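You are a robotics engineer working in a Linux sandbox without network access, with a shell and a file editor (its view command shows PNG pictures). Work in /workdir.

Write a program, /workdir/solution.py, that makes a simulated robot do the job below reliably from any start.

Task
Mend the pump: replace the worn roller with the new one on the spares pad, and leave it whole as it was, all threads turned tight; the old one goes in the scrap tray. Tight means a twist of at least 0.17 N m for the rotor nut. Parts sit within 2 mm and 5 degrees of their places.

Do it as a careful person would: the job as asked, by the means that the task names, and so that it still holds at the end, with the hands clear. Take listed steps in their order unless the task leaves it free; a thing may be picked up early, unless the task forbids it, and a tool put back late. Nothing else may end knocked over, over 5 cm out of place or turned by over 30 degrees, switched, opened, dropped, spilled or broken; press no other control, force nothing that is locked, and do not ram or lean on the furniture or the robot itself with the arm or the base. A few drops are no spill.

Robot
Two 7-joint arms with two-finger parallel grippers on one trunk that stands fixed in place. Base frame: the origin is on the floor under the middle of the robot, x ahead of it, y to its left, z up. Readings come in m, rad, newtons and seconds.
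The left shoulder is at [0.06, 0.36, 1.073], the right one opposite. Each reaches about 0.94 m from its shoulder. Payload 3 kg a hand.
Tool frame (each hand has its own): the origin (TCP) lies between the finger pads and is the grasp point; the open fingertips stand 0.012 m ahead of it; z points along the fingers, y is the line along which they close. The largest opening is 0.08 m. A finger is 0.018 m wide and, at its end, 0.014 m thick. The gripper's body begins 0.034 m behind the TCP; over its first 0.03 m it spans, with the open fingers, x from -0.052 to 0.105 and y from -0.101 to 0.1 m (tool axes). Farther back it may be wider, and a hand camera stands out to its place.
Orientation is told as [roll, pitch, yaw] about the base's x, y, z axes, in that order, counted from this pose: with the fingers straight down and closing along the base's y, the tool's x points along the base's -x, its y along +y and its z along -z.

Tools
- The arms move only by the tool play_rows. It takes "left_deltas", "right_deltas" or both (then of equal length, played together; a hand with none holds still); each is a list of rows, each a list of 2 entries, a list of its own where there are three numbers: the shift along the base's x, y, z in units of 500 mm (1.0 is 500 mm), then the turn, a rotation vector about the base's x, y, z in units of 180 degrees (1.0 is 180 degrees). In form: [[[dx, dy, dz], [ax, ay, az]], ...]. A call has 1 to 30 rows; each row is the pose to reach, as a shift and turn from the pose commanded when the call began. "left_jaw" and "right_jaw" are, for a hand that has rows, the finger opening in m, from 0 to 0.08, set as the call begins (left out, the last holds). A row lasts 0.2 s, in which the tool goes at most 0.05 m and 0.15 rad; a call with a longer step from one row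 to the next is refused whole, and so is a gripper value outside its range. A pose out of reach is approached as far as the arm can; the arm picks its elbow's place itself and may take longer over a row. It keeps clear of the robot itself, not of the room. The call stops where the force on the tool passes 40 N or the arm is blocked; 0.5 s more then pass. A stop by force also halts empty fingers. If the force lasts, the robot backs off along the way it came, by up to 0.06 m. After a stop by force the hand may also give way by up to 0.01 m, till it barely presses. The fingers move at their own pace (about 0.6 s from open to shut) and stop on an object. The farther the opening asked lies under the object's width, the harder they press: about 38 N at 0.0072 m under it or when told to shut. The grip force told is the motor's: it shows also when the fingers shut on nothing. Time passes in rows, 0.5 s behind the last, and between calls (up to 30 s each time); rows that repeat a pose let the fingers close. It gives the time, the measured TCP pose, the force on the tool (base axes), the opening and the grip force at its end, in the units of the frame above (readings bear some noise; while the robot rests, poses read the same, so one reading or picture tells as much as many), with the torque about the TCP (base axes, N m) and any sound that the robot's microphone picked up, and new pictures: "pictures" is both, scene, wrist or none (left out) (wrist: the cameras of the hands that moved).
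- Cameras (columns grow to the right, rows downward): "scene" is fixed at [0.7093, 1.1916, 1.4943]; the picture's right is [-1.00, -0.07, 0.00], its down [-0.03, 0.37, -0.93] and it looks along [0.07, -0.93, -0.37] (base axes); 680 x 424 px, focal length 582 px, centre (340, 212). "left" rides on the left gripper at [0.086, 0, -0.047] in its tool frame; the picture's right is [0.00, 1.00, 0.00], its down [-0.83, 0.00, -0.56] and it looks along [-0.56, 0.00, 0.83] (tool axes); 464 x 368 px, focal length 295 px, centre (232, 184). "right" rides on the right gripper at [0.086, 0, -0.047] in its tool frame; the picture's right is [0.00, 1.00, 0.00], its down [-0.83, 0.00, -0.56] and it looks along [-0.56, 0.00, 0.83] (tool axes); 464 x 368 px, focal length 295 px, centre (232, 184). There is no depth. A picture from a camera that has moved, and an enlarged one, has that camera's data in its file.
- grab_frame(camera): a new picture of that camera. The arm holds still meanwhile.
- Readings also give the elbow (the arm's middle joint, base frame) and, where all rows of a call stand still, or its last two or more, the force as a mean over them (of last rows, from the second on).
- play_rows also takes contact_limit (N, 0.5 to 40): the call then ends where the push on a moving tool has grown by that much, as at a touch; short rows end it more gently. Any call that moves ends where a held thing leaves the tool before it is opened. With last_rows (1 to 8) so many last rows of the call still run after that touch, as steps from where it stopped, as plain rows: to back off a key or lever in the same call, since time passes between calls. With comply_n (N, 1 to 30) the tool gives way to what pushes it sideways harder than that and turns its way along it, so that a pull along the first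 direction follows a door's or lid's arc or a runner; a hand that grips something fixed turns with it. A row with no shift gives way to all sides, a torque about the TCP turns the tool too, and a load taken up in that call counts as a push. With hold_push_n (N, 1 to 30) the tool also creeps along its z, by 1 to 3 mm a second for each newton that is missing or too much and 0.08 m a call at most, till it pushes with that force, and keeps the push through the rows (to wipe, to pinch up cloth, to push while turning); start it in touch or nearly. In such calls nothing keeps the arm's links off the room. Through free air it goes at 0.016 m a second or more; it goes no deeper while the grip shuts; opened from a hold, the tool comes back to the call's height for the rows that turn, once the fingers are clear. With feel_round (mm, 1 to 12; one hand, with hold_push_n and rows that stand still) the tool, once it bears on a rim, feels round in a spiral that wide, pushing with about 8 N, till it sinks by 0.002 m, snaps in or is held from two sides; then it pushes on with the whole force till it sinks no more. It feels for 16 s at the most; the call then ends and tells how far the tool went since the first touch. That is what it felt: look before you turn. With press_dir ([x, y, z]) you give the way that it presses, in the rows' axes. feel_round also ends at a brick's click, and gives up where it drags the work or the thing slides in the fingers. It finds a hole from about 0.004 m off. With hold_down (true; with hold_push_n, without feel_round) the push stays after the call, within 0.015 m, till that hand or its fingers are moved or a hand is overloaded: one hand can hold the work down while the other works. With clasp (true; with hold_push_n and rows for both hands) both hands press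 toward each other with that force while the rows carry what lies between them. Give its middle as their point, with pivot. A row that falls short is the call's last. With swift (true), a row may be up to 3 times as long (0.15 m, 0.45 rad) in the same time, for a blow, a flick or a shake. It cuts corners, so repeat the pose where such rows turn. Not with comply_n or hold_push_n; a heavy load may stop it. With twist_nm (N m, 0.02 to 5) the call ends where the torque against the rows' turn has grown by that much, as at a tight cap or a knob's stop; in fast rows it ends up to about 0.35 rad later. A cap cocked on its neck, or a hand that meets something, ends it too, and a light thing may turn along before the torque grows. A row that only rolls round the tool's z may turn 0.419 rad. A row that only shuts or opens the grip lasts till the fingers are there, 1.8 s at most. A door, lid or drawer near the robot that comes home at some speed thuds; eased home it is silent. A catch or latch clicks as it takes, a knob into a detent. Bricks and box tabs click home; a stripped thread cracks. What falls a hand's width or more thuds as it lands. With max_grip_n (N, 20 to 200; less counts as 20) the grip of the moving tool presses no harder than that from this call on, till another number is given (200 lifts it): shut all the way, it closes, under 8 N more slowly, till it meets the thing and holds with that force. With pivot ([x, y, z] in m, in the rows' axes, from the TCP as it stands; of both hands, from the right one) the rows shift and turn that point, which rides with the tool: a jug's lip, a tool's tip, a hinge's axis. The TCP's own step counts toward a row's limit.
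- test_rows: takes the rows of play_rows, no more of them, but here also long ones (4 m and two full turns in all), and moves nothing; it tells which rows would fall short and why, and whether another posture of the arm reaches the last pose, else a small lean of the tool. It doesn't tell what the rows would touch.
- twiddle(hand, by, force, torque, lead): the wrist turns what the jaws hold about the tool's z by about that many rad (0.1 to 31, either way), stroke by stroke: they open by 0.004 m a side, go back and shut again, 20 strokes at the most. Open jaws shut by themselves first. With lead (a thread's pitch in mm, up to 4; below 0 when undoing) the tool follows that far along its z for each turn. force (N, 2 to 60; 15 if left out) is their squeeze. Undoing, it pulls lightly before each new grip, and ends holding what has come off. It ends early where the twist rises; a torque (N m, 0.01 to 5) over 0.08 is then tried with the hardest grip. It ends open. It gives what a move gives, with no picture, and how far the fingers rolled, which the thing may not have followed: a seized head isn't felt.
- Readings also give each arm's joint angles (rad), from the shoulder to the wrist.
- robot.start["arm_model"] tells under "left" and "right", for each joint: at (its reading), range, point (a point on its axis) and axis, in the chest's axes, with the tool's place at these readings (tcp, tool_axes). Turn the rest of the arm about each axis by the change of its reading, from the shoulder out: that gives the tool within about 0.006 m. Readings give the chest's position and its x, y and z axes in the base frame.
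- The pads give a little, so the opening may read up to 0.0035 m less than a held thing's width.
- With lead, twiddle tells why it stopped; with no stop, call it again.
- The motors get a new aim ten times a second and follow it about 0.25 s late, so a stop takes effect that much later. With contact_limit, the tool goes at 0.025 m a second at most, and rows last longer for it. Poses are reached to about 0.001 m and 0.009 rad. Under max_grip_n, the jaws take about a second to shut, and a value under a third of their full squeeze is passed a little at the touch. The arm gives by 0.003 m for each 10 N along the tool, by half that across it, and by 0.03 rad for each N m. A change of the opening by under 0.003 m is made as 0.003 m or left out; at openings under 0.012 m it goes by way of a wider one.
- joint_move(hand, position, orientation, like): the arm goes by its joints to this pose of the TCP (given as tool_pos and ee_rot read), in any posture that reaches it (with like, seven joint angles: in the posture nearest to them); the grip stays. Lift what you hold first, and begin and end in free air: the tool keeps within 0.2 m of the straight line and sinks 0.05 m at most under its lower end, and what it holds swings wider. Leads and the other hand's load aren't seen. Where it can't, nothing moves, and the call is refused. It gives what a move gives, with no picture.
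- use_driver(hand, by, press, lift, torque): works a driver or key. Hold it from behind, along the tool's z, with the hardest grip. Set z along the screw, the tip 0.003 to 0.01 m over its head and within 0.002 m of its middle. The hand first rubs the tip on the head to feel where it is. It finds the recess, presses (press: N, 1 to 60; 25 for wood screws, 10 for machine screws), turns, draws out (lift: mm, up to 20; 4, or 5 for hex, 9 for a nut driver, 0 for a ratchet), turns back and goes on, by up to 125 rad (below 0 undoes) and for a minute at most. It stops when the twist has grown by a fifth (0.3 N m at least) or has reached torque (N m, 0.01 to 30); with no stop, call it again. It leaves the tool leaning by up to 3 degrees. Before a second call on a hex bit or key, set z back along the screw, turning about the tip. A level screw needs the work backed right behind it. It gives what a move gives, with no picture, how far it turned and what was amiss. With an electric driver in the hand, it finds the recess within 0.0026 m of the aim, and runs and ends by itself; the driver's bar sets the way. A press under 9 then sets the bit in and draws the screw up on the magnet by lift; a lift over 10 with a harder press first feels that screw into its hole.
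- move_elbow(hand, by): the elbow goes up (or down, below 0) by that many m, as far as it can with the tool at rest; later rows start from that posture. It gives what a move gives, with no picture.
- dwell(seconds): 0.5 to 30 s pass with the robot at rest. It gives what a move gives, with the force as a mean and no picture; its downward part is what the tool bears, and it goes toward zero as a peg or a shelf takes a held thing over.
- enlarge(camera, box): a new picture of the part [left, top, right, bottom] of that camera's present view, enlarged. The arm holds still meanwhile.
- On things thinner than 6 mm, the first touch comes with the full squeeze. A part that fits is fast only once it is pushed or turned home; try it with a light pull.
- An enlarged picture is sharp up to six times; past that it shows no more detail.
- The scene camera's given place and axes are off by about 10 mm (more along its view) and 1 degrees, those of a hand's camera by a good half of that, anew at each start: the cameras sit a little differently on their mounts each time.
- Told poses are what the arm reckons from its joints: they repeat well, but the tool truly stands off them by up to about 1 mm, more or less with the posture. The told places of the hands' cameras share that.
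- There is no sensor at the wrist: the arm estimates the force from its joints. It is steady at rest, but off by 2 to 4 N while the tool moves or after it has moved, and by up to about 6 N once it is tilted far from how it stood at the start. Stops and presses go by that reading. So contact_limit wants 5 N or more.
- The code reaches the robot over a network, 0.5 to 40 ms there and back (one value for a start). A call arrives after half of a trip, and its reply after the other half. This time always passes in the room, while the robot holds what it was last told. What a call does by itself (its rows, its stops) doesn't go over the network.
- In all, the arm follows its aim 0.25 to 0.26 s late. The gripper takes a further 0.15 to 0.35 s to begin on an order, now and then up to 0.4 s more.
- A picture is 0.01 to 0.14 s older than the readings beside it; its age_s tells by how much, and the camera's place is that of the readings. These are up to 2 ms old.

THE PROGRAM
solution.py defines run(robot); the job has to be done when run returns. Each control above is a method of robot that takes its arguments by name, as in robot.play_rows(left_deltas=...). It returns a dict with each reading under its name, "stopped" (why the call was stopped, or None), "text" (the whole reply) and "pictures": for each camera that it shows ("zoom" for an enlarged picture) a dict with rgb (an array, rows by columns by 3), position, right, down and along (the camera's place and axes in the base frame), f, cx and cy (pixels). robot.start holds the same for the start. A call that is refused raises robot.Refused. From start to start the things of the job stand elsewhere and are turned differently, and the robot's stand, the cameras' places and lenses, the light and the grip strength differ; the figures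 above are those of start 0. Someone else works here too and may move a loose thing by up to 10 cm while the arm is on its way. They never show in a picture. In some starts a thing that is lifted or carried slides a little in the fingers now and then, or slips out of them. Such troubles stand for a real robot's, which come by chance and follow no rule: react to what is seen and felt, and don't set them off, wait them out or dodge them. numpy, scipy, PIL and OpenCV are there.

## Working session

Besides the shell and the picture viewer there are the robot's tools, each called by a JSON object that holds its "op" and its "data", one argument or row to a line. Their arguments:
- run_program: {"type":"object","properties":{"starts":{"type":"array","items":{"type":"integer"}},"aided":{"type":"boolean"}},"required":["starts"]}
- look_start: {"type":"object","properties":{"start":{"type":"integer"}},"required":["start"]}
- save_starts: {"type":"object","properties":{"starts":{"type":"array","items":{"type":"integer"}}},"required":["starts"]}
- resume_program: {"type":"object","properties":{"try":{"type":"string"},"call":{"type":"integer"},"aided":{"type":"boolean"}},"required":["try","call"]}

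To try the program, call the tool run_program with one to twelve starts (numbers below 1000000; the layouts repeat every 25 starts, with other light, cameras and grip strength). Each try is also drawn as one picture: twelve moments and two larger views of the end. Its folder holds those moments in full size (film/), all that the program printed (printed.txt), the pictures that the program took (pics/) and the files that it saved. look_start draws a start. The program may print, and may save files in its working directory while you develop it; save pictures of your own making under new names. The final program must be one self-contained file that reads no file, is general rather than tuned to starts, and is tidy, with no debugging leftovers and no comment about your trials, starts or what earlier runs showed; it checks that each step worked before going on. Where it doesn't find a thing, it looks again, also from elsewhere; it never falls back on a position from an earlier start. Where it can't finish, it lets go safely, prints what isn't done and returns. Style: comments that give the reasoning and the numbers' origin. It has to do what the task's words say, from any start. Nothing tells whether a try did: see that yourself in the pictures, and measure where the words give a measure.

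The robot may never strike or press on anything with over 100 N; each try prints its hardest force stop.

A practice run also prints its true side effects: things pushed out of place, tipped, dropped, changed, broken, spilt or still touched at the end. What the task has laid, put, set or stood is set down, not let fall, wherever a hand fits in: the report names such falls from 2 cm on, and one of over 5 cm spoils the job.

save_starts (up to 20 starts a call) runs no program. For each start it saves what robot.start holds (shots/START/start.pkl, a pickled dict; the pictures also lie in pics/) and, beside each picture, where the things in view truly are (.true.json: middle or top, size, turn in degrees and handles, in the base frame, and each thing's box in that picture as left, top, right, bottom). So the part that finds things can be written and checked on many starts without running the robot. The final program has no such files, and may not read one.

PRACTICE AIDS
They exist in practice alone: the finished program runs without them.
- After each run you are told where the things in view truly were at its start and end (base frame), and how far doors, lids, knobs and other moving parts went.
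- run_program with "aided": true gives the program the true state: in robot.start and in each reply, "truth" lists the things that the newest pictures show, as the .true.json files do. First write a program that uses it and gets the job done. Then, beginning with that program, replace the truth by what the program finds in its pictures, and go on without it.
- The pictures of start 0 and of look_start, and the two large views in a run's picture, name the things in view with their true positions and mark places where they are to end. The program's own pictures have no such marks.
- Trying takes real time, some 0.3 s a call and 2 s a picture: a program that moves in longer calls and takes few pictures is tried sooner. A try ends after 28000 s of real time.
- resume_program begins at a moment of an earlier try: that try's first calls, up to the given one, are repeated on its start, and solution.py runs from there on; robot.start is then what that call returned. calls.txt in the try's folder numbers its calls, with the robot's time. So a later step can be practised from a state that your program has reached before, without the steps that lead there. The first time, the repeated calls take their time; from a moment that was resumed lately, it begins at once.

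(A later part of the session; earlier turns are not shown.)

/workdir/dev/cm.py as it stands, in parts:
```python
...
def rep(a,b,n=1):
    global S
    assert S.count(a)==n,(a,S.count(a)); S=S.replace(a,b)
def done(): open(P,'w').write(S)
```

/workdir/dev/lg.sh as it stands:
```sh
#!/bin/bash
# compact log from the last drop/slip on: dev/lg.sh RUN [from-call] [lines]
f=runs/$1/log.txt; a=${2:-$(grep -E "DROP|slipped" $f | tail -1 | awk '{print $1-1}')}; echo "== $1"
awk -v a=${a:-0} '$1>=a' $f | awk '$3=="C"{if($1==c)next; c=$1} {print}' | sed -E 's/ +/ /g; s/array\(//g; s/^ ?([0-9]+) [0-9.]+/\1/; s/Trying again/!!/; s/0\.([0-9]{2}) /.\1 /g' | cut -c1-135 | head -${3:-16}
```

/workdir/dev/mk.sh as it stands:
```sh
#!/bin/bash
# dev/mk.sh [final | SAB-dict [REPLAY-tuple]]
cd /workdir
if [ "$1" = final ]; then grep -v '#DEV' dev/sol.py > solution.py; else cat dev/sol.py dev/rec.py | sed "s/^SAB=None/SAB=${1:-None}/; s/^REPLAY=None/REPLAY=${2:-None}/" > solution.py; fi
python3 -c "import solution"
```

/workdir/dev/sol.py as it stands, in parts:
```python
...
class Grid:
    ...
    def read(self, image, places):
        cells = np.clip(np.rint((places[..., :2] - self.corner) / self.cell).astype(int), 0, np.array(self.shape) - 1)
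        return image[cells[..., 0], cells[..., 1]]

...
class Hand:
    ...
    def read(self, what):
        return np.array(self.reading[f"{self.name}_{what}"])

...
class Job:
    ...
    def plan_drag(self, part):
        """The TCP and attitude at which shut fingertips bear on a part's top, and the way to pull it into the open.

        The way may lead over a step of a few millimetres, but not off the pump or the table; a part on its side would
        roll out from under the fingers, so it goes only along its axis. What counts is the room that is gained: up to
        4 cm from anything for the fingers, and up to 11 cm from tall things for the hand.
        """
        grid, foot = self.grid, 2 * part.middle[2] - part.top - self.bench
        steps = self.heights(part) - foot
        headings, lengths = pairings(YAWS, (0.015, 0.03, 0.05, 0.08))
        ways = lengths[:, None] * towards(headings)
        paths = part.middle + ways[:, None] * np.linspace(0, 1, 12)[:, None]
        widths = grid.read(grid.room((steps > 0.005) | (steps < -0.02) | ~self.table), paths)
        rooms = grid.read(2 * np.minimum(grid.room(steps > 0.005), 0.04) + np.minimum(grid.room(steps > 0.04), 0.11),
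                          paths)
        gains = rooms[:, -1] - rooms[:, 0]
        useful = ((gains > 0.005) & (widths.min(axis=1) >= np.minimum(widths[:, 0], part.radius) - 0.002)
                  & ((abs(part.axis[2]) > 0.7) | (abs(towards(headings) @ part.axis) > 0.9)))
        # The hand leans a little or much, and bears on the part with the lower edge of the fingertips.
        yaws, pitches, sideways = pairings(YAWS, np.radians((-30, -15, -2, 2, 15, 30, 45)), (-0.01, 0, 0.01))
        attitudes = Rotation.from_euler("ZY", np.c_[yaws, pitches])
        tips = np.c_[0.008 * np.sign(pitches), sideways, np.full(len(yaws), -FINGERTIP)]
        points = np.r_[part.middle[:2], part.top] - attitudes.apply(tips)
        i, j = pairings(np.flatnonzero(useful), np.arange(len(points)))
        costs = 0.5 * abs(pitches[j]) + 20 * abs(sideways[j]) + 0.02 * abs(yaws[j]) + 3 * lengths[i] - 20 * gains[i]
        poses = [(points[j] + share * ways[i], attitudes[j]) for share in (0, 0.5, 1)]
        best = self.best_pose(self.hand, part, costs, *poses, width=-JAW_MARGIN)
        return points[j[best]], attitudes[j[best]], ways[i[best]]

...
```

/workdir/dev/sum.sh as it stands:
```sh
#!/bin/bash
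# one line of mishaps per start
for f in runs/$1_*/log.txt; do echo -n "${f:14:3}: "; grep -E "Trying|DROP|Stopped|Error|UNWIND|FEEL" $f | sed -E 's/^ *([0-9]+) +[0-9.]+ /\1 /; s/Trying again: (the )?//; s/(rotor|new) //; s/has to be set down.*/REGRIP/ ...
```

```bash
cd /workdir && dev/sum.sh 046; for s in 250 253 254; do dev/lg.sh 046_start$s "" 5; done; dev/lg.sh 046_start258 110 40 | grep -v " M "
```

```text
250: 126 nut SLIP;186 Stopped: the nut is not to be found. Not done:;
253: 127 nut SLIP;188 Stopped: the nut is not to be found. Not done:;
254: 125 nut SLIP;183 Stopped: the nut is not to be found. Not done:;
258: 125 nut SLIP;137 there is no room for the hand at the nut;156 there is no room for the hand at the nut;175 there is no room for the hand at the nut;184 there is no room for the hand at the nut;
== 046_start250
125 P rotor nut [0.8 0.362 0.884] [90. 0. 0.] [0.8 0.362 0.889] [90. 0. 0.] cost .27 0.27
125 DROP rotor nut [-.02 -0.031 0.087]
126 !!: the rotor nut slipped out of the fingers.
138 E rotor nut 0:9/0:9 0:13/0:14 0:14/0:13 0:15/0:13 0:12/0:12 0:13/0:14 False
138 true [-0.008, -1.699, 0.013] tilt 90 yaw 50.0 REJECTED
== 046_start253
126 P rotor nut [0.834 0.166 0.884] [-180. 0. 0.] [0.834 0.166 .89 ] [-180. 0. 0.] cost .20 0.20
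126 DROP rotor nut [-0.021 -0.026 0.087]
127 !!: the rotor nut slipped out of the fingers.
140 E rotor nut 0:8/0:8 0:14/0:16 0:11/0:9 0:12/0:9 0:9/0:9 0:10/0:8 False
140 true [-0.237, -0.382, 0.013] tilt 90 yaw -164.0 REJECTED
== 046_start254
124 P rotor nut [ 0.8 -0.261 0.884] [10. 0. 0.] [ 0.8 -0.261 0.889] [-170. 0. 0.] cost .24 0.24
124 DROP rotor nut [-0.019 -.03 0.087]
125 !!: the rotor nut slipped out of the fingers.
137 E rotor nut 0:9/0:8 0:12/0:12 0:11/0:11 0:11/0:11 0:10/0:12 0:10/0:10 False
137 true [0.502, 2.273, 0.007] tilt 0 yaw 135.0 REJECTED
== 046_start258
121 pull 3.5 -1.1
124 P rotor nut [0.666 0.094 0.887] [10. 0. 0.] [0.666 0.094 0.892] [-170. 0. 0.] cost .18 0.18
124 DROP rotor nut [-0.013 0.034 0.087]
125 !!: the rotor nut slipped out of the fingers.
133 C rotor nut [ .69 -0.051 0.933] 0.51
137 E rotor nut 35:15/20:13 20:15/10:16 39:16/78:22 ([ 0.6873, -0.0519, 0.952 ]), [-0.7 , 0.66, 0.28]))
137 true [0.687, -0.051, 0.952] tilt 73 yaw -162.0 ok
137 !!: there is no room for the hand at the rotor nut.
147 P rotor plate [ 0.776 -0.225 0.889] [-20. 0. 0.] [ 0.776 -0.225 0.894] [-20. 0. 0.] cost .17 0.17
156 E rotor nut 84:23/59:18 ([ 0.6954, -0.0639, 0.9401]), [0., 0., 1.]))
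156 true [0.695, -0.063, 0.94] tilt 0 yaw 162.0 ok
156 !!: there is no room for the hand at the rotor nut.
166 P worn roller [.65 0.036 0.897] [-60. 0. 0.] [.65 0.036 0.902] [-60. 0. 0.] cost .15 0.15
175 E rotor nut 79:26/58:19 ([ 0.6954, -0.0641, 0.9401]), [0., 0., 1.]))
175 true [0.695, -0.063, 0.94] tilt 0 yaw 162.0 ok
175 !!: there is no room for the hand at the rotor nut.
175 P rotor nut [ 0.688 -0.063 0.959] [-10. 2. -0.] [ 0.663 -0.067 0.959] [-10. 2. -0.] [ 0.639 -0.071 0.959] [-10. 2. -0.] cost -1.23 
179 D [-49. -9. -0.] [-49. -8. -11.] None
184 E rotor nut 0:11/8:13 80:25/51:21 ([ 0.6888, -0.0642, 0.9401]), [0., 0., 1.]))
184 true [0.689, -0.063, 0.94] tilt 0 yaw 162.0 ok
184 !!: there is no room for the hand at the rotor nut.
184 P rotor nut [ 0.686 -0.057 0.959] [-70. 2. -0.] [ 0.662 -0.061 0.959] [-70. 2. -0.] [ 0.637 -0.066 0.959] [-70. 2. -0.] cost -1.28 
188 D [-49. -9. -0.] [-50. -9. -5.] None
193 E rotor nut 85:24/54:18 ([ 0.6548, -0.0705, 0.9401]), [0., 0., 1.]))
193 true [0.655, -0.07, 0.935] tilt 6 yaw 163.0 ok
193 P rotor nut [ 0.655 -0.071 0.949] [10. 0. 0.] cost .35 0.75
202 P rotor nut [0.658 0.103 0.889] [0. 0. 0.] [0.658 0.103 0.892] [180. 0. 0.] cost .21 0.21
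216 E worn roller 92:31 ([0.6503, 0.0355, 0.8841]), [0., 0., 1.]))
216 true [0.65, 0.036, 0.884] tilt 0 yaw -148.0 ok
222 E worn roller 90:31 ([0.6504, 0.0353, 0.8841]), [0., 0., 1.]))
222 true [0.65, 0.036, 0.884] tilt 0 yaw -148.0 ok
222 P worn roller [.65 0.035 0.897] [-60. 0. 0.] cost .30 0.30
231 P worn roller [ .67 -.28 0.901] [-10. 0. 0.] [ .67 -.28 0.906] [-10. 0. 0.] cost .00 0.00
244 E worn roller 91:30 ([ 0.6701, -0.2802, 0.8881]), [0., 0., 1.]))
244 true [0.67, -0.279, 0.888] tilt 0 yaw -98.0 ok
```

```bash
cd /workdir && cat > /tmp/e.py <<'EOF'
exec(open('/workdir/dev/cm.py').read())
rep("""        costs = 0.5 * abs(pitches[j]) + 20 * abs(sideways[j]) + 0.02 * abs(yaws[j]) + 3 * lengths[i] - 20 * gains[i]
""","""        rubbing = np.maximum(part.radius + 0.001 - widths, 0).mean(axis=1)
        costs = ((3 * lengths + 500 * rubbing - 20 * gains)[i]
                 + (0.5 * abs(pitches) + 20 * abs(sideways) + 0.02 * abs(yaws))[j])
""")
done()
EOF
python3 /tmp/e.py && python3 dev/t_well.py 2 | cut -c1-70 | head -7; dev/mk.sh "dict(p=0.1,parts=['nut','roller'],seed=2)"
```

```text
2 right [ 0.75 -0.03  0.93]
  nut up -9,29: [rte]U[wer]U>[-43 -25] True 4s
  nut up -9,-29: [rte]U[wer]U>[-43  25] True 4s
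  nut down -12,21: [rte]U[wer]U>[-47 -17] True 4s
  nut up -15,-24: [rte]U[wer]U>[-47  17] True 4s
  nut side -14,26: [rte]U[wer]U[ner]U! False 5s
  nut side -14,-24: [rte]U[wer]U>[-47  17] True 4s
```

{"op": "run_program", "data": {
  "starts": [262,263,264,265,266,267,268,269],
  "aided": true
}}

```text
start 262: the program ran to its end; ended at 1272 s after 676 calls; force stops 0; side effects: none; picture: runs/047_start262/film.png
truly, at the start (base frame, m): roller middle [0.717, -0.056, 0.947], turned -90.0 degrees; roller middle [0.717, -0.104, 0.947], turned -90.0 degrees; roller middle [0.722, 0.083, 0.884], turned -35.0 degrees; rotor plate middle [0.696, -0.08, 0.969], turned -90.0 degrees; rotor nut middle [0.703, -0.08, 0.984], turned -90.0 degrees; pump guard middle [0.703, -0.08, 0.972], turned -90.0 degrees; worn roller middle [0.675, -0.08, 0.947], turned -90.0 degrees; scrap top [0.668, -0.28, 0.874], turned -90.0 degrees; spares pad middle [0.658, 0.1, 0.871], turned -90.0 degrees; peristaltic pump middle [0.695, -0.08, 0.93], turned -90.0 degrees
truly, at the end (base frame, m): roller middle [0.717, -0.056, 0.947], turned -90.0 degrees; roller middle [0.717, -0.104, 0.947], turned -90.0 degrees; roller middle [0.675, -0.08, 0.947], turned 146.0 degrees; rotor plate middle [0.696, -0.08, 0.969], turned -90.0 degrees; rotor nut middle [0.703, -0.08, 0.984], turned 172.0 degrees; pump guard middle [0.703, -0.08, 0.972], turned -91.0 degrees; worn roller middle [0.669, -0.279, 0.888], turned -81.0 degrees; scrap top [0.668, -0.28, 0.874], turned -90.0 degrees; scrap tray middle [0.668, -0.28, 0.882], turned -90.0 degrees
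truly, parts that move: left lab cupboard door turns from 0 (shut) to 108 (open) degrees: 0 at the start, 0 to 0 on the way, 0 at the end; right lab cupboard door turns from 0 (shut) to 108 (open) degrees: 0 at the start, 0 to 0 on the way, 0 at the end
The pump is mended.

start 263: the program ran to its end; ended at 874 s after 494 calls; force stops 0; side effects: none; picture: runs/047_start263/film.png
truly, at the start (base frame, m): roller middle [0.717, -0.056, 0.947], turned -90.0 degrees; roller middle [0.717, -0.104, 0.947], turned -90.0 degrees; roller middle [0.745, 0.088, 0.884], turned -171.0 degrees; rotor plate middle [0.696, -0.08, 0.969], turned -90.0 degrees; rotor nut middle [0.703, -0.08, 0.984], turned -90.0 degrees; pump guard middle [0.703, -0.08, 0.972], turned -90.0 degrees; worn roller middle [0.675, -0.08, 0.947], turned -90.0 degrees; scrap top [0.668, -0.28, 0.874], turned -90.0 degrees; spares pad middle [0.658, 0.1, 0.871], turned -90.0 degrees; peristaltic pump middle [0.695, -0.08, 0.93], turned -90.0 degrees; leaflet middle [0.942, 0.021, 1.003], turned -101.0 degrees
truly, at the end (base frame, m): roller middle [0.717, -0.056, 0.947], turned -90.0 degrees; roller middle [0.717, -0.104, 0.947], turned -91.0 degrees; roller middle [0.675, -0.08, 0.947], turned 71.0 degrees; rotor plate middle [0.696, -0.08, 0.969], turned -90.0 degrees; rotor nut middle [0.703, -0.08, 0.984], turned 66.0 degrees; pump guard middle [0.703, -0.08, 0.972], turned -91.0 degrees; worn roller middle [0.67, -0.279, 0.888], turned -100.0 degrees; scrap top [0.668, -0.28, 0.874], turned -90.0 degrees; scrap tray middle [0.668, -0.28, 0.882], turned -90.0 degrees
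truly, parts that move: left lab cupboard door turns from 0 (shut) to 108 (open) degrees: 0 at the start, 0 to 0 on the way, 0 at the end; right lab cupboard door turns from 0 (shut) to 108 (open) degrees: 0 at the start, 0 to 0 on the way, 0 at the end
The pump is mended.

start 264: the program ran to its end; ended at 461 s after 261 calls; force stops 0; side effects: none; picture: runs/047_start264/film.png
truly, at the start (base frame, m): roller middle [0.717, 0.144, 0.947], turned -90.0 degrees; roller middle [0.717, 0.096, 0.947], turned -90.0 degrees; roller middle [0.761, 0.404, 0.884], turned -140.0 degrees; rotor plate middle [0.696, 0.12, 0.969], turned -90.0 degrees; rotor nut middle [0.703, 0.12, 0.984], turned -90.0 degrees; pump guard middle [0.703, 0.12, 0.972], turned -90.0 degrees; worn roller middle [0.675, 0.12, 0.947], turned -90.0 degrees; scrap top [0.668, -0.08, 0.874], turned -90.0 degrees; scrap tray middle [0.668, -0.08, 0.882], turned -90.0 degrees; spares pad middle [0.658, 0.3, 0.871], turned -90.0 degrees
truly, at the end (base frame, m): roller middle [0.717, 0.144, 0.947], turned -90.0 degrees; roller middle [0.717, 0.096, 0.947], turned -90.0 degrees; roller middle [0.724, 0.28, 0.881], turned -50.0 degrees; rotor plate middle [0.651, 0.301, 0.881], turned -89.0 degrees; rotor nut middle [0.75, 0.259, 0.877], turned 10.0 degrees; pump guard middle [0.648, 0.495, 0.922], turned -90.0 degrees; worn roller middle [0.669, -0.082, 0.888], turned -146.0 degrees; scrap top [0.668, -0.08, 0.874], turned -90.0 degrees; spares pad middle [0.658, 0.3, 0.871], turned -90.0 degrees
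truly, parts that move: left lab cupboard door turns from 0 (shut) to 108 (open) degrees: 0 at the start, 0 to 0 on the way, 0 at the end; right lab cupboard door turns from 0 (shut) to 108 (open) degrees: 0 at the start, 0 to 0 on the way, 0 at the end
Stopped: the new roller lies where the hand can't get at it. Not done: fit the new roller; refit the rotor pla

start 265: the program ran to its end; ended at 546 s after 307 calls; force stops 0; side effects: pp roller2 on the floor; pp worn was dropped, not set down; picture: runs/047_start265/film.png
truly, at the start (base frame, m): roller middle [0.717, 0.144, 0.947], turned -90.0 degrees; roller middle [0.717, 0.096, 0.947], turned -90.0 degrees; roller middle [0.613, 0.391, 0.884], turned -53.0 degrees; rotor plate middle [0.696, 0.12, 0.969], turned -90.0 degrees; rotor nut middle [0.703, 0.12, 0.984], turned -90.0 degrees; pump guard middle [0.703, 0.12, 0.972], turned -90.0 degrees; worn roller middle [0.675, 0.12, 0.947], turned -90.0 degrees; scrap top [0.668, -0.08, 0.874], turned -90.0 degrees; scrap tray middle [0.668, -0.08, 0.882], turned -90.0 degrees; peristaltic pump middle [0.695, 0.12, 0.93], turned -90.0 degrees; spares pad middle [0.658, 0.3, 0.871], turned -90.0 degrees
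truly, at the end (base frame, m): roller middle [0.717, 0.144, 0.947], turned -90.0 degrees; roller middle [0.717, 0.096, 0.947], turned -90.0 degrees; rotor plate middle [0.745, 0.272, 0.878], turned -60.0 degrees; rotor nut middle [0.836, 0.166, 0.877], turned -65.0 degrees; pump guard middle [0.922, 0.361, 0.922], turned -90.0 degrees; worn roller middle [0.671, -0.081, 0.888], turned -90.0 degrees; scrap top [0.668, -0.08, 0.874], turned -90.0 degrees; spares pad middle [0.658, 0.3, 0.871], turned -90.0 degrees
truly, parts that move: left lab cupboard door turns from 0 (shut) to 108 (open) degrees: 0 at the start, 0 to 0 on the way, 0 at the end
Stopped: the new roller is not to be found. Not done: fit the new roller; refit the rotor plate; refit and tig

start 266: the program ran to its end; ended at 937 s after 518 calls; force stops 0; side effects: none; picture: runs/047_start266/film.png
truly, at the start (base frame, m): roller middle [0.717, 0.044, 0.947], turned -90.0 degrees; roller middle [0.717, -0.004, 0.947], turned -90.0 degrees; roller middle [0.825, 0.15, 0.884], turned 96.0 degrees; rotor plate middle [0.696, 0.02, 0.969], turned -90.0 degrees; rotor nut middle [0.703, 0.02, 0.984], turned -90.0 degrees; pump guard middle [0.703, 0.02, 0.972], turned -90.0 degrees; worn roller middle [0.675, 0.02, 0.947], turned -90.0 degrees; scrap top [0.668, -0.18, 0.874], turned -90.0 degrees; scrap tray middle [0.668, -0.18, 0.882], turned -90.0 degrees; spares pad middle [0.658, 0.2, 0.871], turned -90.0 degrees
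truly, at the end (base frame, m): roller middle [0.717, 0.044, 0.947], turned -90.0 degrees; roller middle [0.675, 0.02, 0.947], turned 27.0 degrees; rotor plate middle [0.696, 0.02, 0.969], turned -90.0 degrees; rotor nut middle [0.703, 0.02, 0.984], turned 157.0 degrees; pump guard middle [0.703, 0.02, 0.972], turned -90.0 degrees; worn roller middle [0.668, -0.18, 0.888], turned -75.0 degrees; scrap top [0.668, -0.18, 0.874], turned -90.0 degrees
truly, parts that move: left lab cupboard door turns from 0 (shut) to 108 (open) degrees: 0 at the start, 0 to 0 on the way, 0 at the end; right lab cupboard door turns from 0 (shut) to 108 (open) degrees: 0 at the start, 0 to 0 on the way, 0 at the end
The pump is mended.

start 267: the program ran to its end; ended at 926 s after 529 calls; force stops 0; side effects: pp worn was dropped, not set down; picture: runs/047_start267/film.png
truly, at the start (base frame, m): roller middle [0.717, 0.044, 0.947], turned -90.0 degrees; roller middle [0.717, -0.004, 0.947], turned -90.0 degrees; roller middle [0.737, 0.264, 0.884], turned 170.0 degrees; rotor plate middle [0.696, 0.02, 0.969], turned -90.0 degrees; rotor nut middle [0.703, 0.02, 0.984], turned -90.0 degrees; pump guard middle [0.703, 0.02, 0.972], turned -90.0 degrees; worn roller middle [0.675, 0.02, 0.947], turned -90.0 degrees; scrap top [0.668, -0.18, 0.874], turned -90.0 degrees; scrap tray middle [0.668, -0.18, 0.882], turned -90.0 degrees; spares pad middle [0.658, 0.2, 0.871], turned -90.0 degrees; peristaltic pump middle [0.695, 0.02, 0.93], turned -90.0 degrees
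truly, at the end (base frame, m): roller middle [0.717, 0.044, 0.947], turned -90.0 degrees; roller middle [0.675, 0.02, 0.947], turned 106.0 degrees; rotor plate middle [0.696, 0.02, 0.969], turned -90.0 degrees; rotor nut middle [0.703, 0.02, 0.984], turned 136.0 degrees; pump guard middle [0.703, 0.02, 0.972], turned -90.0 degrees; worn roller middle [0.672, -0.184, 0.888], turned -91.0 degrees; scrap top [0.668, -0.18, 0.874], turned -90.0 degrees
truly, parts that move: left lab cupboard door turns from 0 (shut) to 108 (open) degrees: 0 at the start, 0 to 0 on the way, 0 at the end
The pump is mended.

start 268: the program ran to its end; ended at 953 s after 536 calls; force stops 0; side effects: none; picture: runs/047_start268/film.png
truly, at the start (base frame, m): roller middle [0.817, 0.144, 0.947], turned -90.0 degrees; roller middle [0.817, 0.096, 0.947], turned -90.0 degrees; roller middle [0.7, 0.225, 0.884], turned -161.0 degrees; rotor plate middle [0.796, 0.12, 0.969], turned -90.0 degrees; rotor nut middle [0.803, 0.12, 0.984], turned -90.0 degrees; pump guard middle [0.803, 0.12, 0.972], turned -90.0 degrees; worn roller middle [0.775, 0.12, 0.947], turned -90.0 degrees; scrap top [0.768, -0.08, 0.874], turned -90.0 degrees
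truly, at the end (base frame, m): roller middle [0.817, 0.144, 0.947], turned -90.0 degrees; roller middle [0.817, 0.096, 0.947], turned -90.0 degrees; roller middle [0.775, 0.12, 0.947], turned 75.0 degrees; rotor plate middle [0.796, 0.12, 0.969], turned -90.0 degrees; rotor nut middle [0.803, 0.12, 0.984], turned 162.0 degrees; pump guard middle [0.803, 0.12, 0.972], turned -90.0 degrees; worn roller middle [0.772, -0.08, 0.888], turned -106.0 degrees; scrap top [0.768, -0.079, 0.874], turned -90.0 degrees
truly, parts that move: left lab cupboard door turns from 0 (shut) to 108 (open) degrees: 0 at the start, 0 to 0 on the way, 0 at the end; right lab cupboard door turns from 0 (shut) to 108 (open) degrees: 0 at the start, 0 to 0 on the way, 0 at the end
The pump is mended.

start 269: the program ran to its end; ended at 987 s after 557 calls; force stops 0; side effects: pp nut on the floor; picture: runs/047_start269/film.png
truly, at the start (base frame, m): roller middle [0.767, 0.044, 0.947], turned -90.0 degrees; roller middle [0.767, -0.004, 0.947], turned -90.0 degrees; roller middle [0.651, 0.125, 0.884], turned 158.0 degrees; rotor plate middle [0.746, 0.02, 0.969], turned -90.0 degrees; rotor nut middle [0.753, 0.02, 0.984], turned -90.0 degrees; pump guard middle [0.753, 0.02, 0.972], turned -90.0 degrees; worn roller middle [0.725, 0.02, 0.947], turned -90.0 degrees; scrap top [0.718, -0.18, 0.874], turned -90.0 degrees; scrap tray middle [0.718, -0.18, 0.882], turned -90.0 degrees; spares pad middle [0.708, 0.2, 0.871], turned -90.0 degrees
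truly, at the end (base frame, m): roller middle [0.767, 0.044, 0.947], turned -90.0 degrees; roller middle [0.767, -0.004, 0.947], turned -90.0 degrees; roller middle [0.725, 0.02, 0.947], turned 166.0 degrees; rotor plate middle [0.746, 0.02, 0.97], turned -90.0 degrees; pump guard middle [0.817, 0.401, 0.922], turned -90.0 degrees; worn roller middle [0.722, -0.18, 0.888], turned -44.0 degrees; scrap top [0.719, -0.18, 0.874], turned -90.0 degrees
truly, parts that move: left lab cupboard door turns from 0 (shut) to 108 (open) degrees: 0 at the start, 0 to 0 on the way, 0 at the end; right lab cupboard door turns from 0 (shut) to 108 (open) degrees: 0 at the start, 0 to 0 on the way, 0 at the end
Stopped: the rotor nut is not to be found. Not done: refit and tighten the rotor nut; refit the guard.
```

```bash
cd /workdir && dev/sum.sh 047 | sed 's/there is no room for the hand at the/CROWD/g'; grep -h DROP runs/047*/log.txt | wc -l; dev/lg.sh 047_start264 "" 30 | grep -v " M "; dev/lg.sh 047_start265 "" 5;  dev/lg.sh 047_start269 "" 5; grep -h -E " D \[" runs/047*/log.txt
```

```text
262: 162 worn roller SLIP;194 roller SLIP;260 CROWD roller;272 roller MOVED;297 fingers missed the roller;399 roller REGRIP;421 roller MOVED;449 FEEL stopped in row 8 (right hand): it sank an;505 nut SLIP;521 nut MOVED;
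263: 186 roller REGRIP;187 roller SLIP;315 nut SLIP;
264: 168 worn roller SLIP;229 roller SLIP;257 CROWD roller;257 Stopped: the roller lies where the hand can't ;
265: 166 worn roller SLIP;197 roller SLIP;234 UNWIND [-2.145  0.874  2.344  2.138 -0.583  1.;303 Stopped: the roller is not to be found. Not do;
266: 163 worn roller SLIP;223 roller SLIP;297 roller REGRIP;321 FEEL stopped in row 8 (left hand): it sank and;378 nut SLIP;
267: 169 worn roller SLIP;203 roller SLIP;294 FEEL stopped in row 8 (left hand): it sank and;349 nut SLIP;371 nut SLIP;
268: 163 CROWD worn roll;164 worn roller SLIP;224 roller SLIP;377 nut SLIP;
269: 168 CROWD worn roll;169 worn roller SLIP;193 CROWD worn roll;241 CROWD worn roll;269 CROWD worn roll;298 CROWD worn roll;354 roller SLIP;455 nut SLIP;494 nut SLIP;552 Stopped: the nut is not to be found. Not done:;
21
== 047_start264
228 DROP new roller [0.012 0.134 0.134]
229 !!: the new roller slipped out of the fingers.
237 C new roller [0.707 0.113 .95 ] 0.18
241 E new roller 32:14 34:17 36:16 45:13 34:15 37:16 False
241 true [0.724, 0.28, 0.881] tilt 90 yaw -50.0 REJECTED
245 E new roller 32:9 38:11 41:15 42:14 32:10 37:14 False
245 true [0.724, 0.28, 0.881] tilt 90 yaw -50.0 REJECTED
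249 E new roller 59:21 63:21 31:12 37:11 38:11 40:16 ([0.7178, 0.0956, 0.9451]), [0., 0., 1.]))
249 true [0.724, 0.28, 0.881] tilt 90 yaw -50.0 REJECTED
253 E new roller 75:27 ([0.7172, 0.1433, 0.9462]), [0., 0., 1.]))
253 true [0.724, 0.28, 0.881] tilt 90 yaw -50.0 REJECTED
257 E new roller 30:7 48:9 58:12 35:10 43:12 35:7 ([0.8934, 0.1297, 0.8917]), [ 0.89, -0.04, 0.45]))
257 true [0.724, 0.28, 0.881] tilt 90 yaw -50.0 ok
257 !!: there is no room for the hand at the new roller.
257 Stopped: the new roller lies where the hand can't get at it. Not done: fit the new roller; refit the rotor plate; refit and tighten
999 rss 432 MB
== 047_start265
196 DROP new roller [-.09 0.271 0.134]
197 !!: the new roller slipped out of the fingers.
205 C new roller [0.625 0.315 0.871] 0.20
209 E new roller 34:13 50:15 0:18 0:18 53:15 49:14 False
209 true [0.069, 0.368, 0.011] tilt 90 yaw -88.0 REJECTED
== 047_start269
494 !!: the rotor nut slipped out of the fingers.
506 E rotor nut 0:9/0:8 0:13/0:12 0:12/0:10 0:12/0:10 0:9/0:9 0:14/0:12 False
506 true [1.126, 0.141, 0.007] tilt 180 yaw -136.0 REJECTED
510 E rotor nut 0:1/0:-1 0:2/0:1 0:3/0:3 0:3/0:3 0:3/0:3 0:2/0:1 False
510 true [1.126, 0.141, 0.007] tilt 180 yaw -136.0 REJECTED
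264 479.0 D [-51.  61.   0.] [-51.  61. -17.] None
197 356.4 D [-14.  79.   0.] [-13.  79.  -1.] None
```

```bash
cd /workdir; ls; ls dev; wc -l dev/sol.py; cat dev/mk.sh; cat dev/cm.py
```

```text
dev
pics
runs
shots
solution.py
start0
calls.py
cm.py
dm.py
e1.py
e2.py
e3.py
e4.py
e5.py
e6.py
e7.py
e8.py
ed.py
edges.py
final_v1.py
h.py
harvest.py
hv
hvlib.py
inh.py
ins.py
jl.py
js
lay.py
lg.sh
lib.py
m.png
m13.pkl
m_scene0.png
m_scene1.png
m_w0.png
m_w1.png
m_w2.png
mk.sh
mont.py
mounts.pkl
rec.py
replay.py
slips.py
sol.py
sol_a.py
sol_b.py
sol_buried.py
sol_c1.py
sol_plain.py
sol_v1.py
src
sum.sh
sv_cache.py
t1.py
t2.py
t3.py
t_b.py
t_b0.py
t_b2.py
t_c.py
t_cache.py
t_cal.py
t_cal2.py
t_chain.py
t_chroma.py
t_chroma2.py
t_coarse.py
t_col.py
t_crowd.py
t_dim.py
t_dim2.py
t_dis.py
t_ex.py
t_fit.py
t_g.py
t_ih.py
t_in.py
t_j.py
t_l.py
t_l2.py
t_map.py
t_nut.py
t_one.py
t_p.py
t_q.py
t_q2.py
t_room.py
t_room2.py
t_sl.py
t_slips.py
t_sv.py
t_sv2.py
t_sv3.py
t_t.py
t_tray.py
t_turn.py
t_v.py
t_v2.py
t_v3.py
t_w.py
t_well.py
tw.py
vis0.py
wr.npy
1754 dev/sol.py
#!/bin/bash
# dev/mk.sh [final | SAB-dict [REPLAY-tuple]]
cd /workdir
if [ "$1" = final ]; then grep -v '#DEV' dev/sol.py > solution.py; else cat dev/sol.py dev/rec.py | sed "s/^SAB=None/SAB=${1:-None}/; s/^REPLAY=None/REPLAY=${2:-None}/" > solution.py; fi
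python3 -c "import solution"
import re, textwrap
P='/workdir/dev/sol.py'
S=open(P).read()
W=120
def _line(key,nth=None):
    L=S.split('\n'); hits=[i for i,l in enumerate(L) if l.strip().startswith(key)]
    assert len(hits)==1 or (nth is not None and hits),(key,len(hits))
    return L,hits[nth or 0]
def doc(key,text,nth=None):
    global S
    L,i=_line(key,nth); ind=' '*(len(L[i])-len(L[i].lstrip())+4)
    paras=[' '.join(p.split()) for p in text.strip().split('\n\n')]
    if len(paras)==1 and len(ind+paras[0])+6<=W: new=[ind+'"""'+paras[0]+'"""']
    else:
        new=[]
        for k,p in enumerate(paras): new+=textwrap.wrap(('"""' if k==0 else '')+p,W,initial_indent=ind,subsequent_indent=ind,break_on_hyphens=False)+['']
        new[-1]=ind+'"""'
    if key.startswith('class') and L[i+1].strip(): new.append('')
    L[i+1:i+1]=new; S='\n'.join(L)
def note(key,text,nth=None):
    global S
    L,i=_line(key,nth); ind=' '*(len(L[i])-len(L[i].lstrip()))+'# '
    L[i:i]=textwrap.wrap(' '.join(text.split()),W,initial_indent=ind,subsequent_indent=ind,break_on_hyphens=False); S='\n'.join(L)
def tail(key,text,nth=None):
    global S
    L,i=_line(key,nth); L[i]+='  # '+text; S='\n'.join(L)
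    if len(L[i])>W+4: print('long',L[i])
def rep(a,b,n=1):
    global S
    assert S.count(a)==n,(a,S.count(a)); S=S.replace(a,b)
def done(): open(P,'w').write(S)
```

```bash
cd /workdir; sed -n 1,330p dev/sol.py
```

```text
"""Replace the worn roller of a peristaltic pump.

The pump comes apart from the top: guard, rotor nut, rotor plate, roller. The first three are parked on the bench,
the worn roller is stood in the scrap tray, and the pump is built up again round the new one.

The parts fit with about 2 mm of play, while a hand's camera is told only to some 6 mm and 0.6 degrees. So the cameras
are first calibrated on the grain of the bench, and every place is measured by fitting the part's outline to an
enlarged picture just before the hand goes there. Heights, the thread and its tightness are felt.

A step that goes wrong raises a Mishap. What is loose is then found and parked again, and the step begins anew.
Lengths are in metres and angles in radians. An attitude is a turn from the upright (a hand: fingers straight down).
"""
from contextlib import suppress
from dataclasses import dataclass, field
from functools import cached_property
from itertools import combinations
from typing import NamedTuple

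import cv2
import numpy as np
from scipy.optimize import least_squares
from scipy.spatial.transform import Rotation

UP = np.array([0.0, 0.0, 1.0])
THIRD = 2 * np.pi / 3  # the rotor and its plate look the same after a third of a turn
FLIP = Rotation.from_euler("x", np.pi)

# The robot, from its description and its arm model.
FINGERTIP = 0.012  # the fingertips stand this far ahead of the TCP
PAD_MIDDLE = 0.007  # a part is held this far ahead of the TCP: the fingertips then reach 5 mm past its widest place
ARM_LENGTH = 0.719  # shoulder to wrist with the elbow stretched
WRIST_OFFSET, HAND_LENGTH = 0.088, 0.207  # wrist to TCP, across and along the fingers

# The things of the job, measured on them. Heights count from the bench.
USUAL_BENCH = 0.87  # a lab bench's height above the floor; it serves only until the true one has been felt
SHAFT_TOP, PIN_TOP, TRACK_TOP, TUBE_TOP = 0.120, 0.097, 0.080, 0.072  # the track is the wall that the tube lies against
TRAY_FLOOR, TRAY_RIM, PAD_TOP = 0.004, 0.025, 0.003
PITCH, THREAD_TURNS = 0.001, 6  # the shaft's M6 thread, and how far the nut goes onto it
PLATE_SPAN = 0.066  # from a corner of the plate to the opposite side

STAND_OFF = 0.038  # the last look at a part is taken this far back from the grip, with the fingertips 2 cm clear of it
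JAW_MARGIN = 0.01  # 5 mm a side: well over the cameras' error, and still inside the gaps round a fitted roller
MATCH = 0.45  # the share of an outline that has to lie on edges in the picture; the bench's grain gives about a third


class Stuck(Exception):
    """The job cannot go on."""


class Mishap(Exception):
    """A step went wrong in a way that another attempt may mend."""


class Crowded(Mishap):
    """There is no room for the hand at a part."""

    def __init__(self, part):
        super().__init__(f"there is no room for the hand at the {part.name}")
        self.part = part


class Bumped(Mishap):
    """The hand met something on its way."""


class Slipped(Mishap):
    """The held part left the fingers."""


# ---------------------------------------------------------------- geometry

def about_z(angle):
    """The attitude (or attitudes) turned by this angle about the vertical."""
    return Rotation.from_rotvec(np.multiply.outer(angle, UP))


def towards(angle):
    """The level unit vector (or vectors) with this heading."""
    return np.stack([np.cos(angle), np.sin(angle), 0 * angle], axis=-1)


def wrap(angle, period=2 * np.pi):
    """The like angle nearest to zero."""
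    return (angle + period / 2) % period - period / 2


def distance(a, b):
    """The distance as seen from above."""
    return np.linalg.norm(np.asarray(a)[..., :2] - np.asarray(b)[..., :2], axis=-1)


def angle_between(a, b):
    """The angle between unit vectors."""
    return np.arccos(np.clip(np.sum(a * b, axis=-1), -1, 1))


def lean_and_yaw(attitude):
    """Split an attitude into a turn about the vertical and, after it, a rotation vector about a level axis."""
    *_, z, w = attitude.as_quat()
    yaw = wrap(2 * np.arctan2(z, w))
    return (attitude * about_z(-yaw)).as_rotvec(), yaw


def pairings(*choices):
    """Every combination of the choices, as one flat array for each of them."""
    return [values.ravel() for values in np.meshgrid(*choices, indexing="ij")]


# ---------------------------------------------------------------- the parts

def rim(points, outward, face, convex):
    """An edge of a part, in pieces of four points. The part's z is its axis, and its origin lies in its underside.

    A point has 13 numbers: its place, the edge's direction, the normals of the two faces that meet there (it shows if
    either faces the camera) and a radius that only a cylinder's flank uses. `face` is 1 on top and -1 underneath. An
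    edge that is not convex shows only with its end face.
    """
    end = np.broadcast_to(face * UP, points.shape)
    rows = np.c_[points, np.cross(UP, outward), end, outward if convex else end, np.zeros(len(points))]
    return rows.reshape(-1, 4, 13)


def circle(radius, z, face, middle=0, convex=True, arcs=12):
    outward = towards(np.linspace(0, 2 * np.pi, 4 * arcs, endpoint=False))
    return rim(middle + radius * outward + z * UP, outward, face, convex)


def hole(radius, z, face, middle=0):
    return circle(radius, z, face, middle, convex=False, arcs=6)


def cylinder(radius, bottom, top):
    """Both rims and both flanks. A flank depends on the view, so it is kept as points on the axis and the radius."""
    heights = np.linspace(bottom, top, 2 + 4 * round((top - bottom) / 0.004))[1:-1]
    flanks = [[*(z * UP), *(side * UP), *UP, *-UP, radius] for side in (1, -1) for z in heights]
    return np.concatenate([circle(radius, bottom, -1), circle(radius, top, 1), np.reshape(flanks, (-1, 4, 13))])


def rounded_triangle(corners, radius, z, face):
    """The plate's edge. Its corners are faceted, which takes 0.4 mm off their mean radius."""
    rims = []
    for corner, following in zip(corners, np.roll(corners, -1, axis=0)):
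        outward = towards(np.arctan2(corner[1], corner[0]) + np.linspace(-THIRD / 2, THIRD / 2, 16))
        rims.append(rim(corner + (radius - 0.0004) * outward + z * UP, outward, face, True))
        side = np.linspace(corner, following, 24) + radius * outward[-1] + z * UP
        rims.append(rim(side, np.tile(outward[-1], (24, 1)), face, True))
    return np.concatenate(rims)


# Outlines from the parts' dimensions. The first pin is the worn roller's, and the rotor's outline leaves that roller
# out, so that it serves with or without it. Of the clear guard only the black knob shows reliably.
PINS = 0.028 * towards(np.pi + np.arange(3) * THIRD)
KNOB_RIMS = np.concatenate([circle(0.014, 0.104, 1), circle(0.014, 0.099, -1), circle(0.011, 0.082, -1)])
NUT_RIMS = np.concatenate([cylinder(0.0122, 0.004, 0.014), hole(0.0033, 0.014, 1), hole(0.0033, 0, -1),
                           hole(0.0082, 0, -1)])
PLATE_RIMS = np.concatenate([rounded_triangle(PINS, 0.012, 0.005, 1), rounded_triangle(PINS, 0.012, 0, -1),
                             circle(0.013, 0.016, 1, convex=False), hole(0.0033, 0.016, 1), hole(0.0033, 0, -1),
                             *(hole(0.003, z, face, pin) for pin in PINS for z, face in ((0.005, 1), (0, -1)))])
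ROLLER_RIMS = np.concatenate([cylinder(0.0104, 0, 0.028), hole(0.003, 0.028, 1), hole(0.003, 0, -1)])
ROTOR_RIMS = np.concatenate([circle(0.038, 0, 1, arcs=24), *(circle(0.0104, 0.028, 1, pin) for pin in PINS[1:])])

# A colour is a range for each of log(red / green), log(green / blue) and log(brightness), all relative to the grey
# bench, so that it depends neither on the light nor on the camera's cast. The ranges lie round the materials' own
# values, widened for shade and gloss; 9 stands for no limit.
BLACK = ((-0.25, 0.3), (-0.22, 0.42), (-9, -0.5))  # the guard's knob
PALE = ((-0.28, 0.18), (-0.17, 0.22), (-1.3, 9))  # a sound roller: the same hue as the bench
BRASS = ((-0.1, 0.7), (0.8, 9), (-9, 9))  # the nut
BLUE = ((-0.8, -0.06), (-0.8, -0.15), (-9, 9))  # the plate
BROWN = ((0.1, 0.7), (0.25, 1.0), (-9, 9))  # the worn roller
RED = ((0.72, 9), (-0.25, 0.7), (-9, 9))  # the scrap tray
GREEN = ((-9, -0.4), (0.08, 0.55), (-9, 9))  # the spares pad


@dataclass(eq=False)
class Part:
    """A part's shape and looks, and where it is believed to be."""

    name: str
    rims: np.ndarray
    radius: float  # of the cylinder that holds the whole part
    height: float
    seat: float  # the height of its underside in the pump
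    colour: tuple
    blob: tuple  # from above: a height, the ring (two radii) that has its colour there, and rings that have not
    entry: float = 0.0  # the height of what it has to be lifted over to leave the pump
    diameter: float = 0.0  # where the fingers take it
    grip_height: float = 0.0  # of the TCP over its underside when it is taken from above
    keyed: bool = False  # its turn about its axis matters
    tumbles: bool = False  # it can lie on its side, and can be taken from any direction
    reversible: bool = False  # its two ends are alike
    endwise: bool = False  # it is being taken by its ends instead of across its axis
    place: np.ndarray = field(default_factory=lambda: np.zeros(3))  # the middle of its underside
    attitude: Rotation = field(default_factory=Rotation.identity)
    spot: np.ndarray = None  # the place on the bench that is kept free for it

    @property
    def axis(self):
        return self.attitude.apply(UP)

    @property
    def yaw(self):
        return lean_and_yaw(self.attitude)[1]

    @property
    def face_down(self):
        return self.keyed and self.axis[2] < -0.3

    @property
    def width(self):
        """What the fingers close on. The hub of a plate that lies face down is out of reach, so its edges serve."""
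        return PLATE_SPAN if self.face_down else self.height if self.endwise else self.diameter

    @property
    def middle(self):
        return self.place + self.axis * self.height / 2

    @property
    def top(self):
        return self.middle[2] + self.half_height(self.axis)

    def half_height(self, axis):
        """How high its middle lies when it rests with its axis this way."""
        return self.height / 2 * abs(axis[..., 2]) + self.radius * np.hypot(axis[..., 0], axis[..., 1])

    def put(self, middle, attitude):
        self.place, self.attitude = middle - attitude.apply(UP) * self.height / 2, attitude


@dataclass
class Grip:
    """How the held part sits in the hand: its middle from the TCP and its attitude, both in the hand's axes."""

    middle: np.ndarray
    attitude: Rotation

    @property
    def straight(self):
        return self.attitude.apply(UP)[2] > 0.999


# ---------------------------------------------------------------- pictures

def blur(image, sigma):
    return cv2.GaussianBlur(image, (0, 0), sigma)


def ramp(value, low, high):
    """A soft threshold: 0 up to `low`, 1 from `high` on."""
    return np.clip((value - low) / (high - low), 0, 1).astype(np.float32)


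class Grid:
    """A map of the bench as seen from above: rows go along x, columns along y."""

    def __init__(self, middle, size, cell):
        self.cell = cell
        self.corner = np.asarray(middle)[:2] - np.asarray(size) / 2
        self.shape = (round(size[0] / cell), round(size[1] / cell))

    def place(self, cells):
        return self.corner + np.asarray(cells) * self.cell

    def places(self):
        return self.place(np.moveaxis(np.indices(self.shape), 0, -1))

    def peak(self, image):
        return self.place(np.unravel_index(image.argmax(), self.shape))

    def read(self, image, places):
        cells = np.clip(np.rint((places[..., :2] - self.corner) / self.cell).astype(int), 0, np.array(self.shape) - 1)
        return image[cells[..., 0], cells[..., 1]]

    def disc(self, radius):
        return cv2.getStructuringElement(cv2.MORPH_ELLIPSE, (2 * round(radius / self.cell) + 1,) * 2)

    def ring_mean(self, image, inner, outer):
        """For each cell, the mean over a ring round it."""
        half = int(outer / self.cell)
        radius = np.hypot(*np.mgrid[-half:half + 1, -half:half + 1]) * self.cell
        ring = ((radius >= inner) & (radius <= outer)).astype(np.float32)
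        return cv2.filter2D(image, -1, ring / ring.sum())

    def swell(self, image, margin):
        """For each cell, the greatest value within the margin."""
        return cv2.dilate(np.float32(image), self.disc(margin))

    def room(self, blocked):
        """For each cell, the distance to the nearest blocked one."""
        return cv2.distanceTransform(np.uint8(~blocked), cv2.DIST_L2, 5) * self.cell


class Camera:
    """What is learnt about a hand's camera: its shift and turn from the told mount, and the bench's colour in it."""

    def __init__(self):
        self.mount = np.zeros(6)
        self.white = np.ones(3, np.float32)

    def balance(self, views):
        """The bench fills most of a view from above, so the median is its colour."""
        self.white = np.float32(np.median([view.rgb[:view.clear_rows] for view in views], axis=(0, 1, 2)))


class View:
    """One picture, with its geometry and its colours relative to the bench."""

    def __init__(self, picture, camera):
        self.camera, self.rgb, self.f = camera, np.asarray(picture["rgb"]), picture["f"]
        self.centre = np.array([picture["cx"], picture["cy"]]) - 0.5
        self.told_place = np.array(picture["position"], float)
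        self.told_axes = Rotation.from_matrix(np.column_stack([picture[k] for k in ("right", "down", "along")]))
        self.clear_rows = int(self.centre[1] + 0.22 * self.f)  # the fingers show below this row
        self.masks = {}

    @cached_property
    def balanced(self):
        balanced = np.float32(self.rgb) / self.camera.white
        # An over-exposed channel has lost its value; left as it is, it would tint a glare.
        return np.where(self.rgb > 248, balanced.max(axis=2, keepdims=True), balanced)

    @cached_property
    def colour(self):
        """Logarithms, so that an edge counts alike in light and shade; the 0.15 keeps the noise of dark places down."""
        return np.log(0.85 * self.balanced + 0.15)

    @cached_property
    def grey(self):
        return self.colour.mean(axis=2)

    def mask(self, colour):
```

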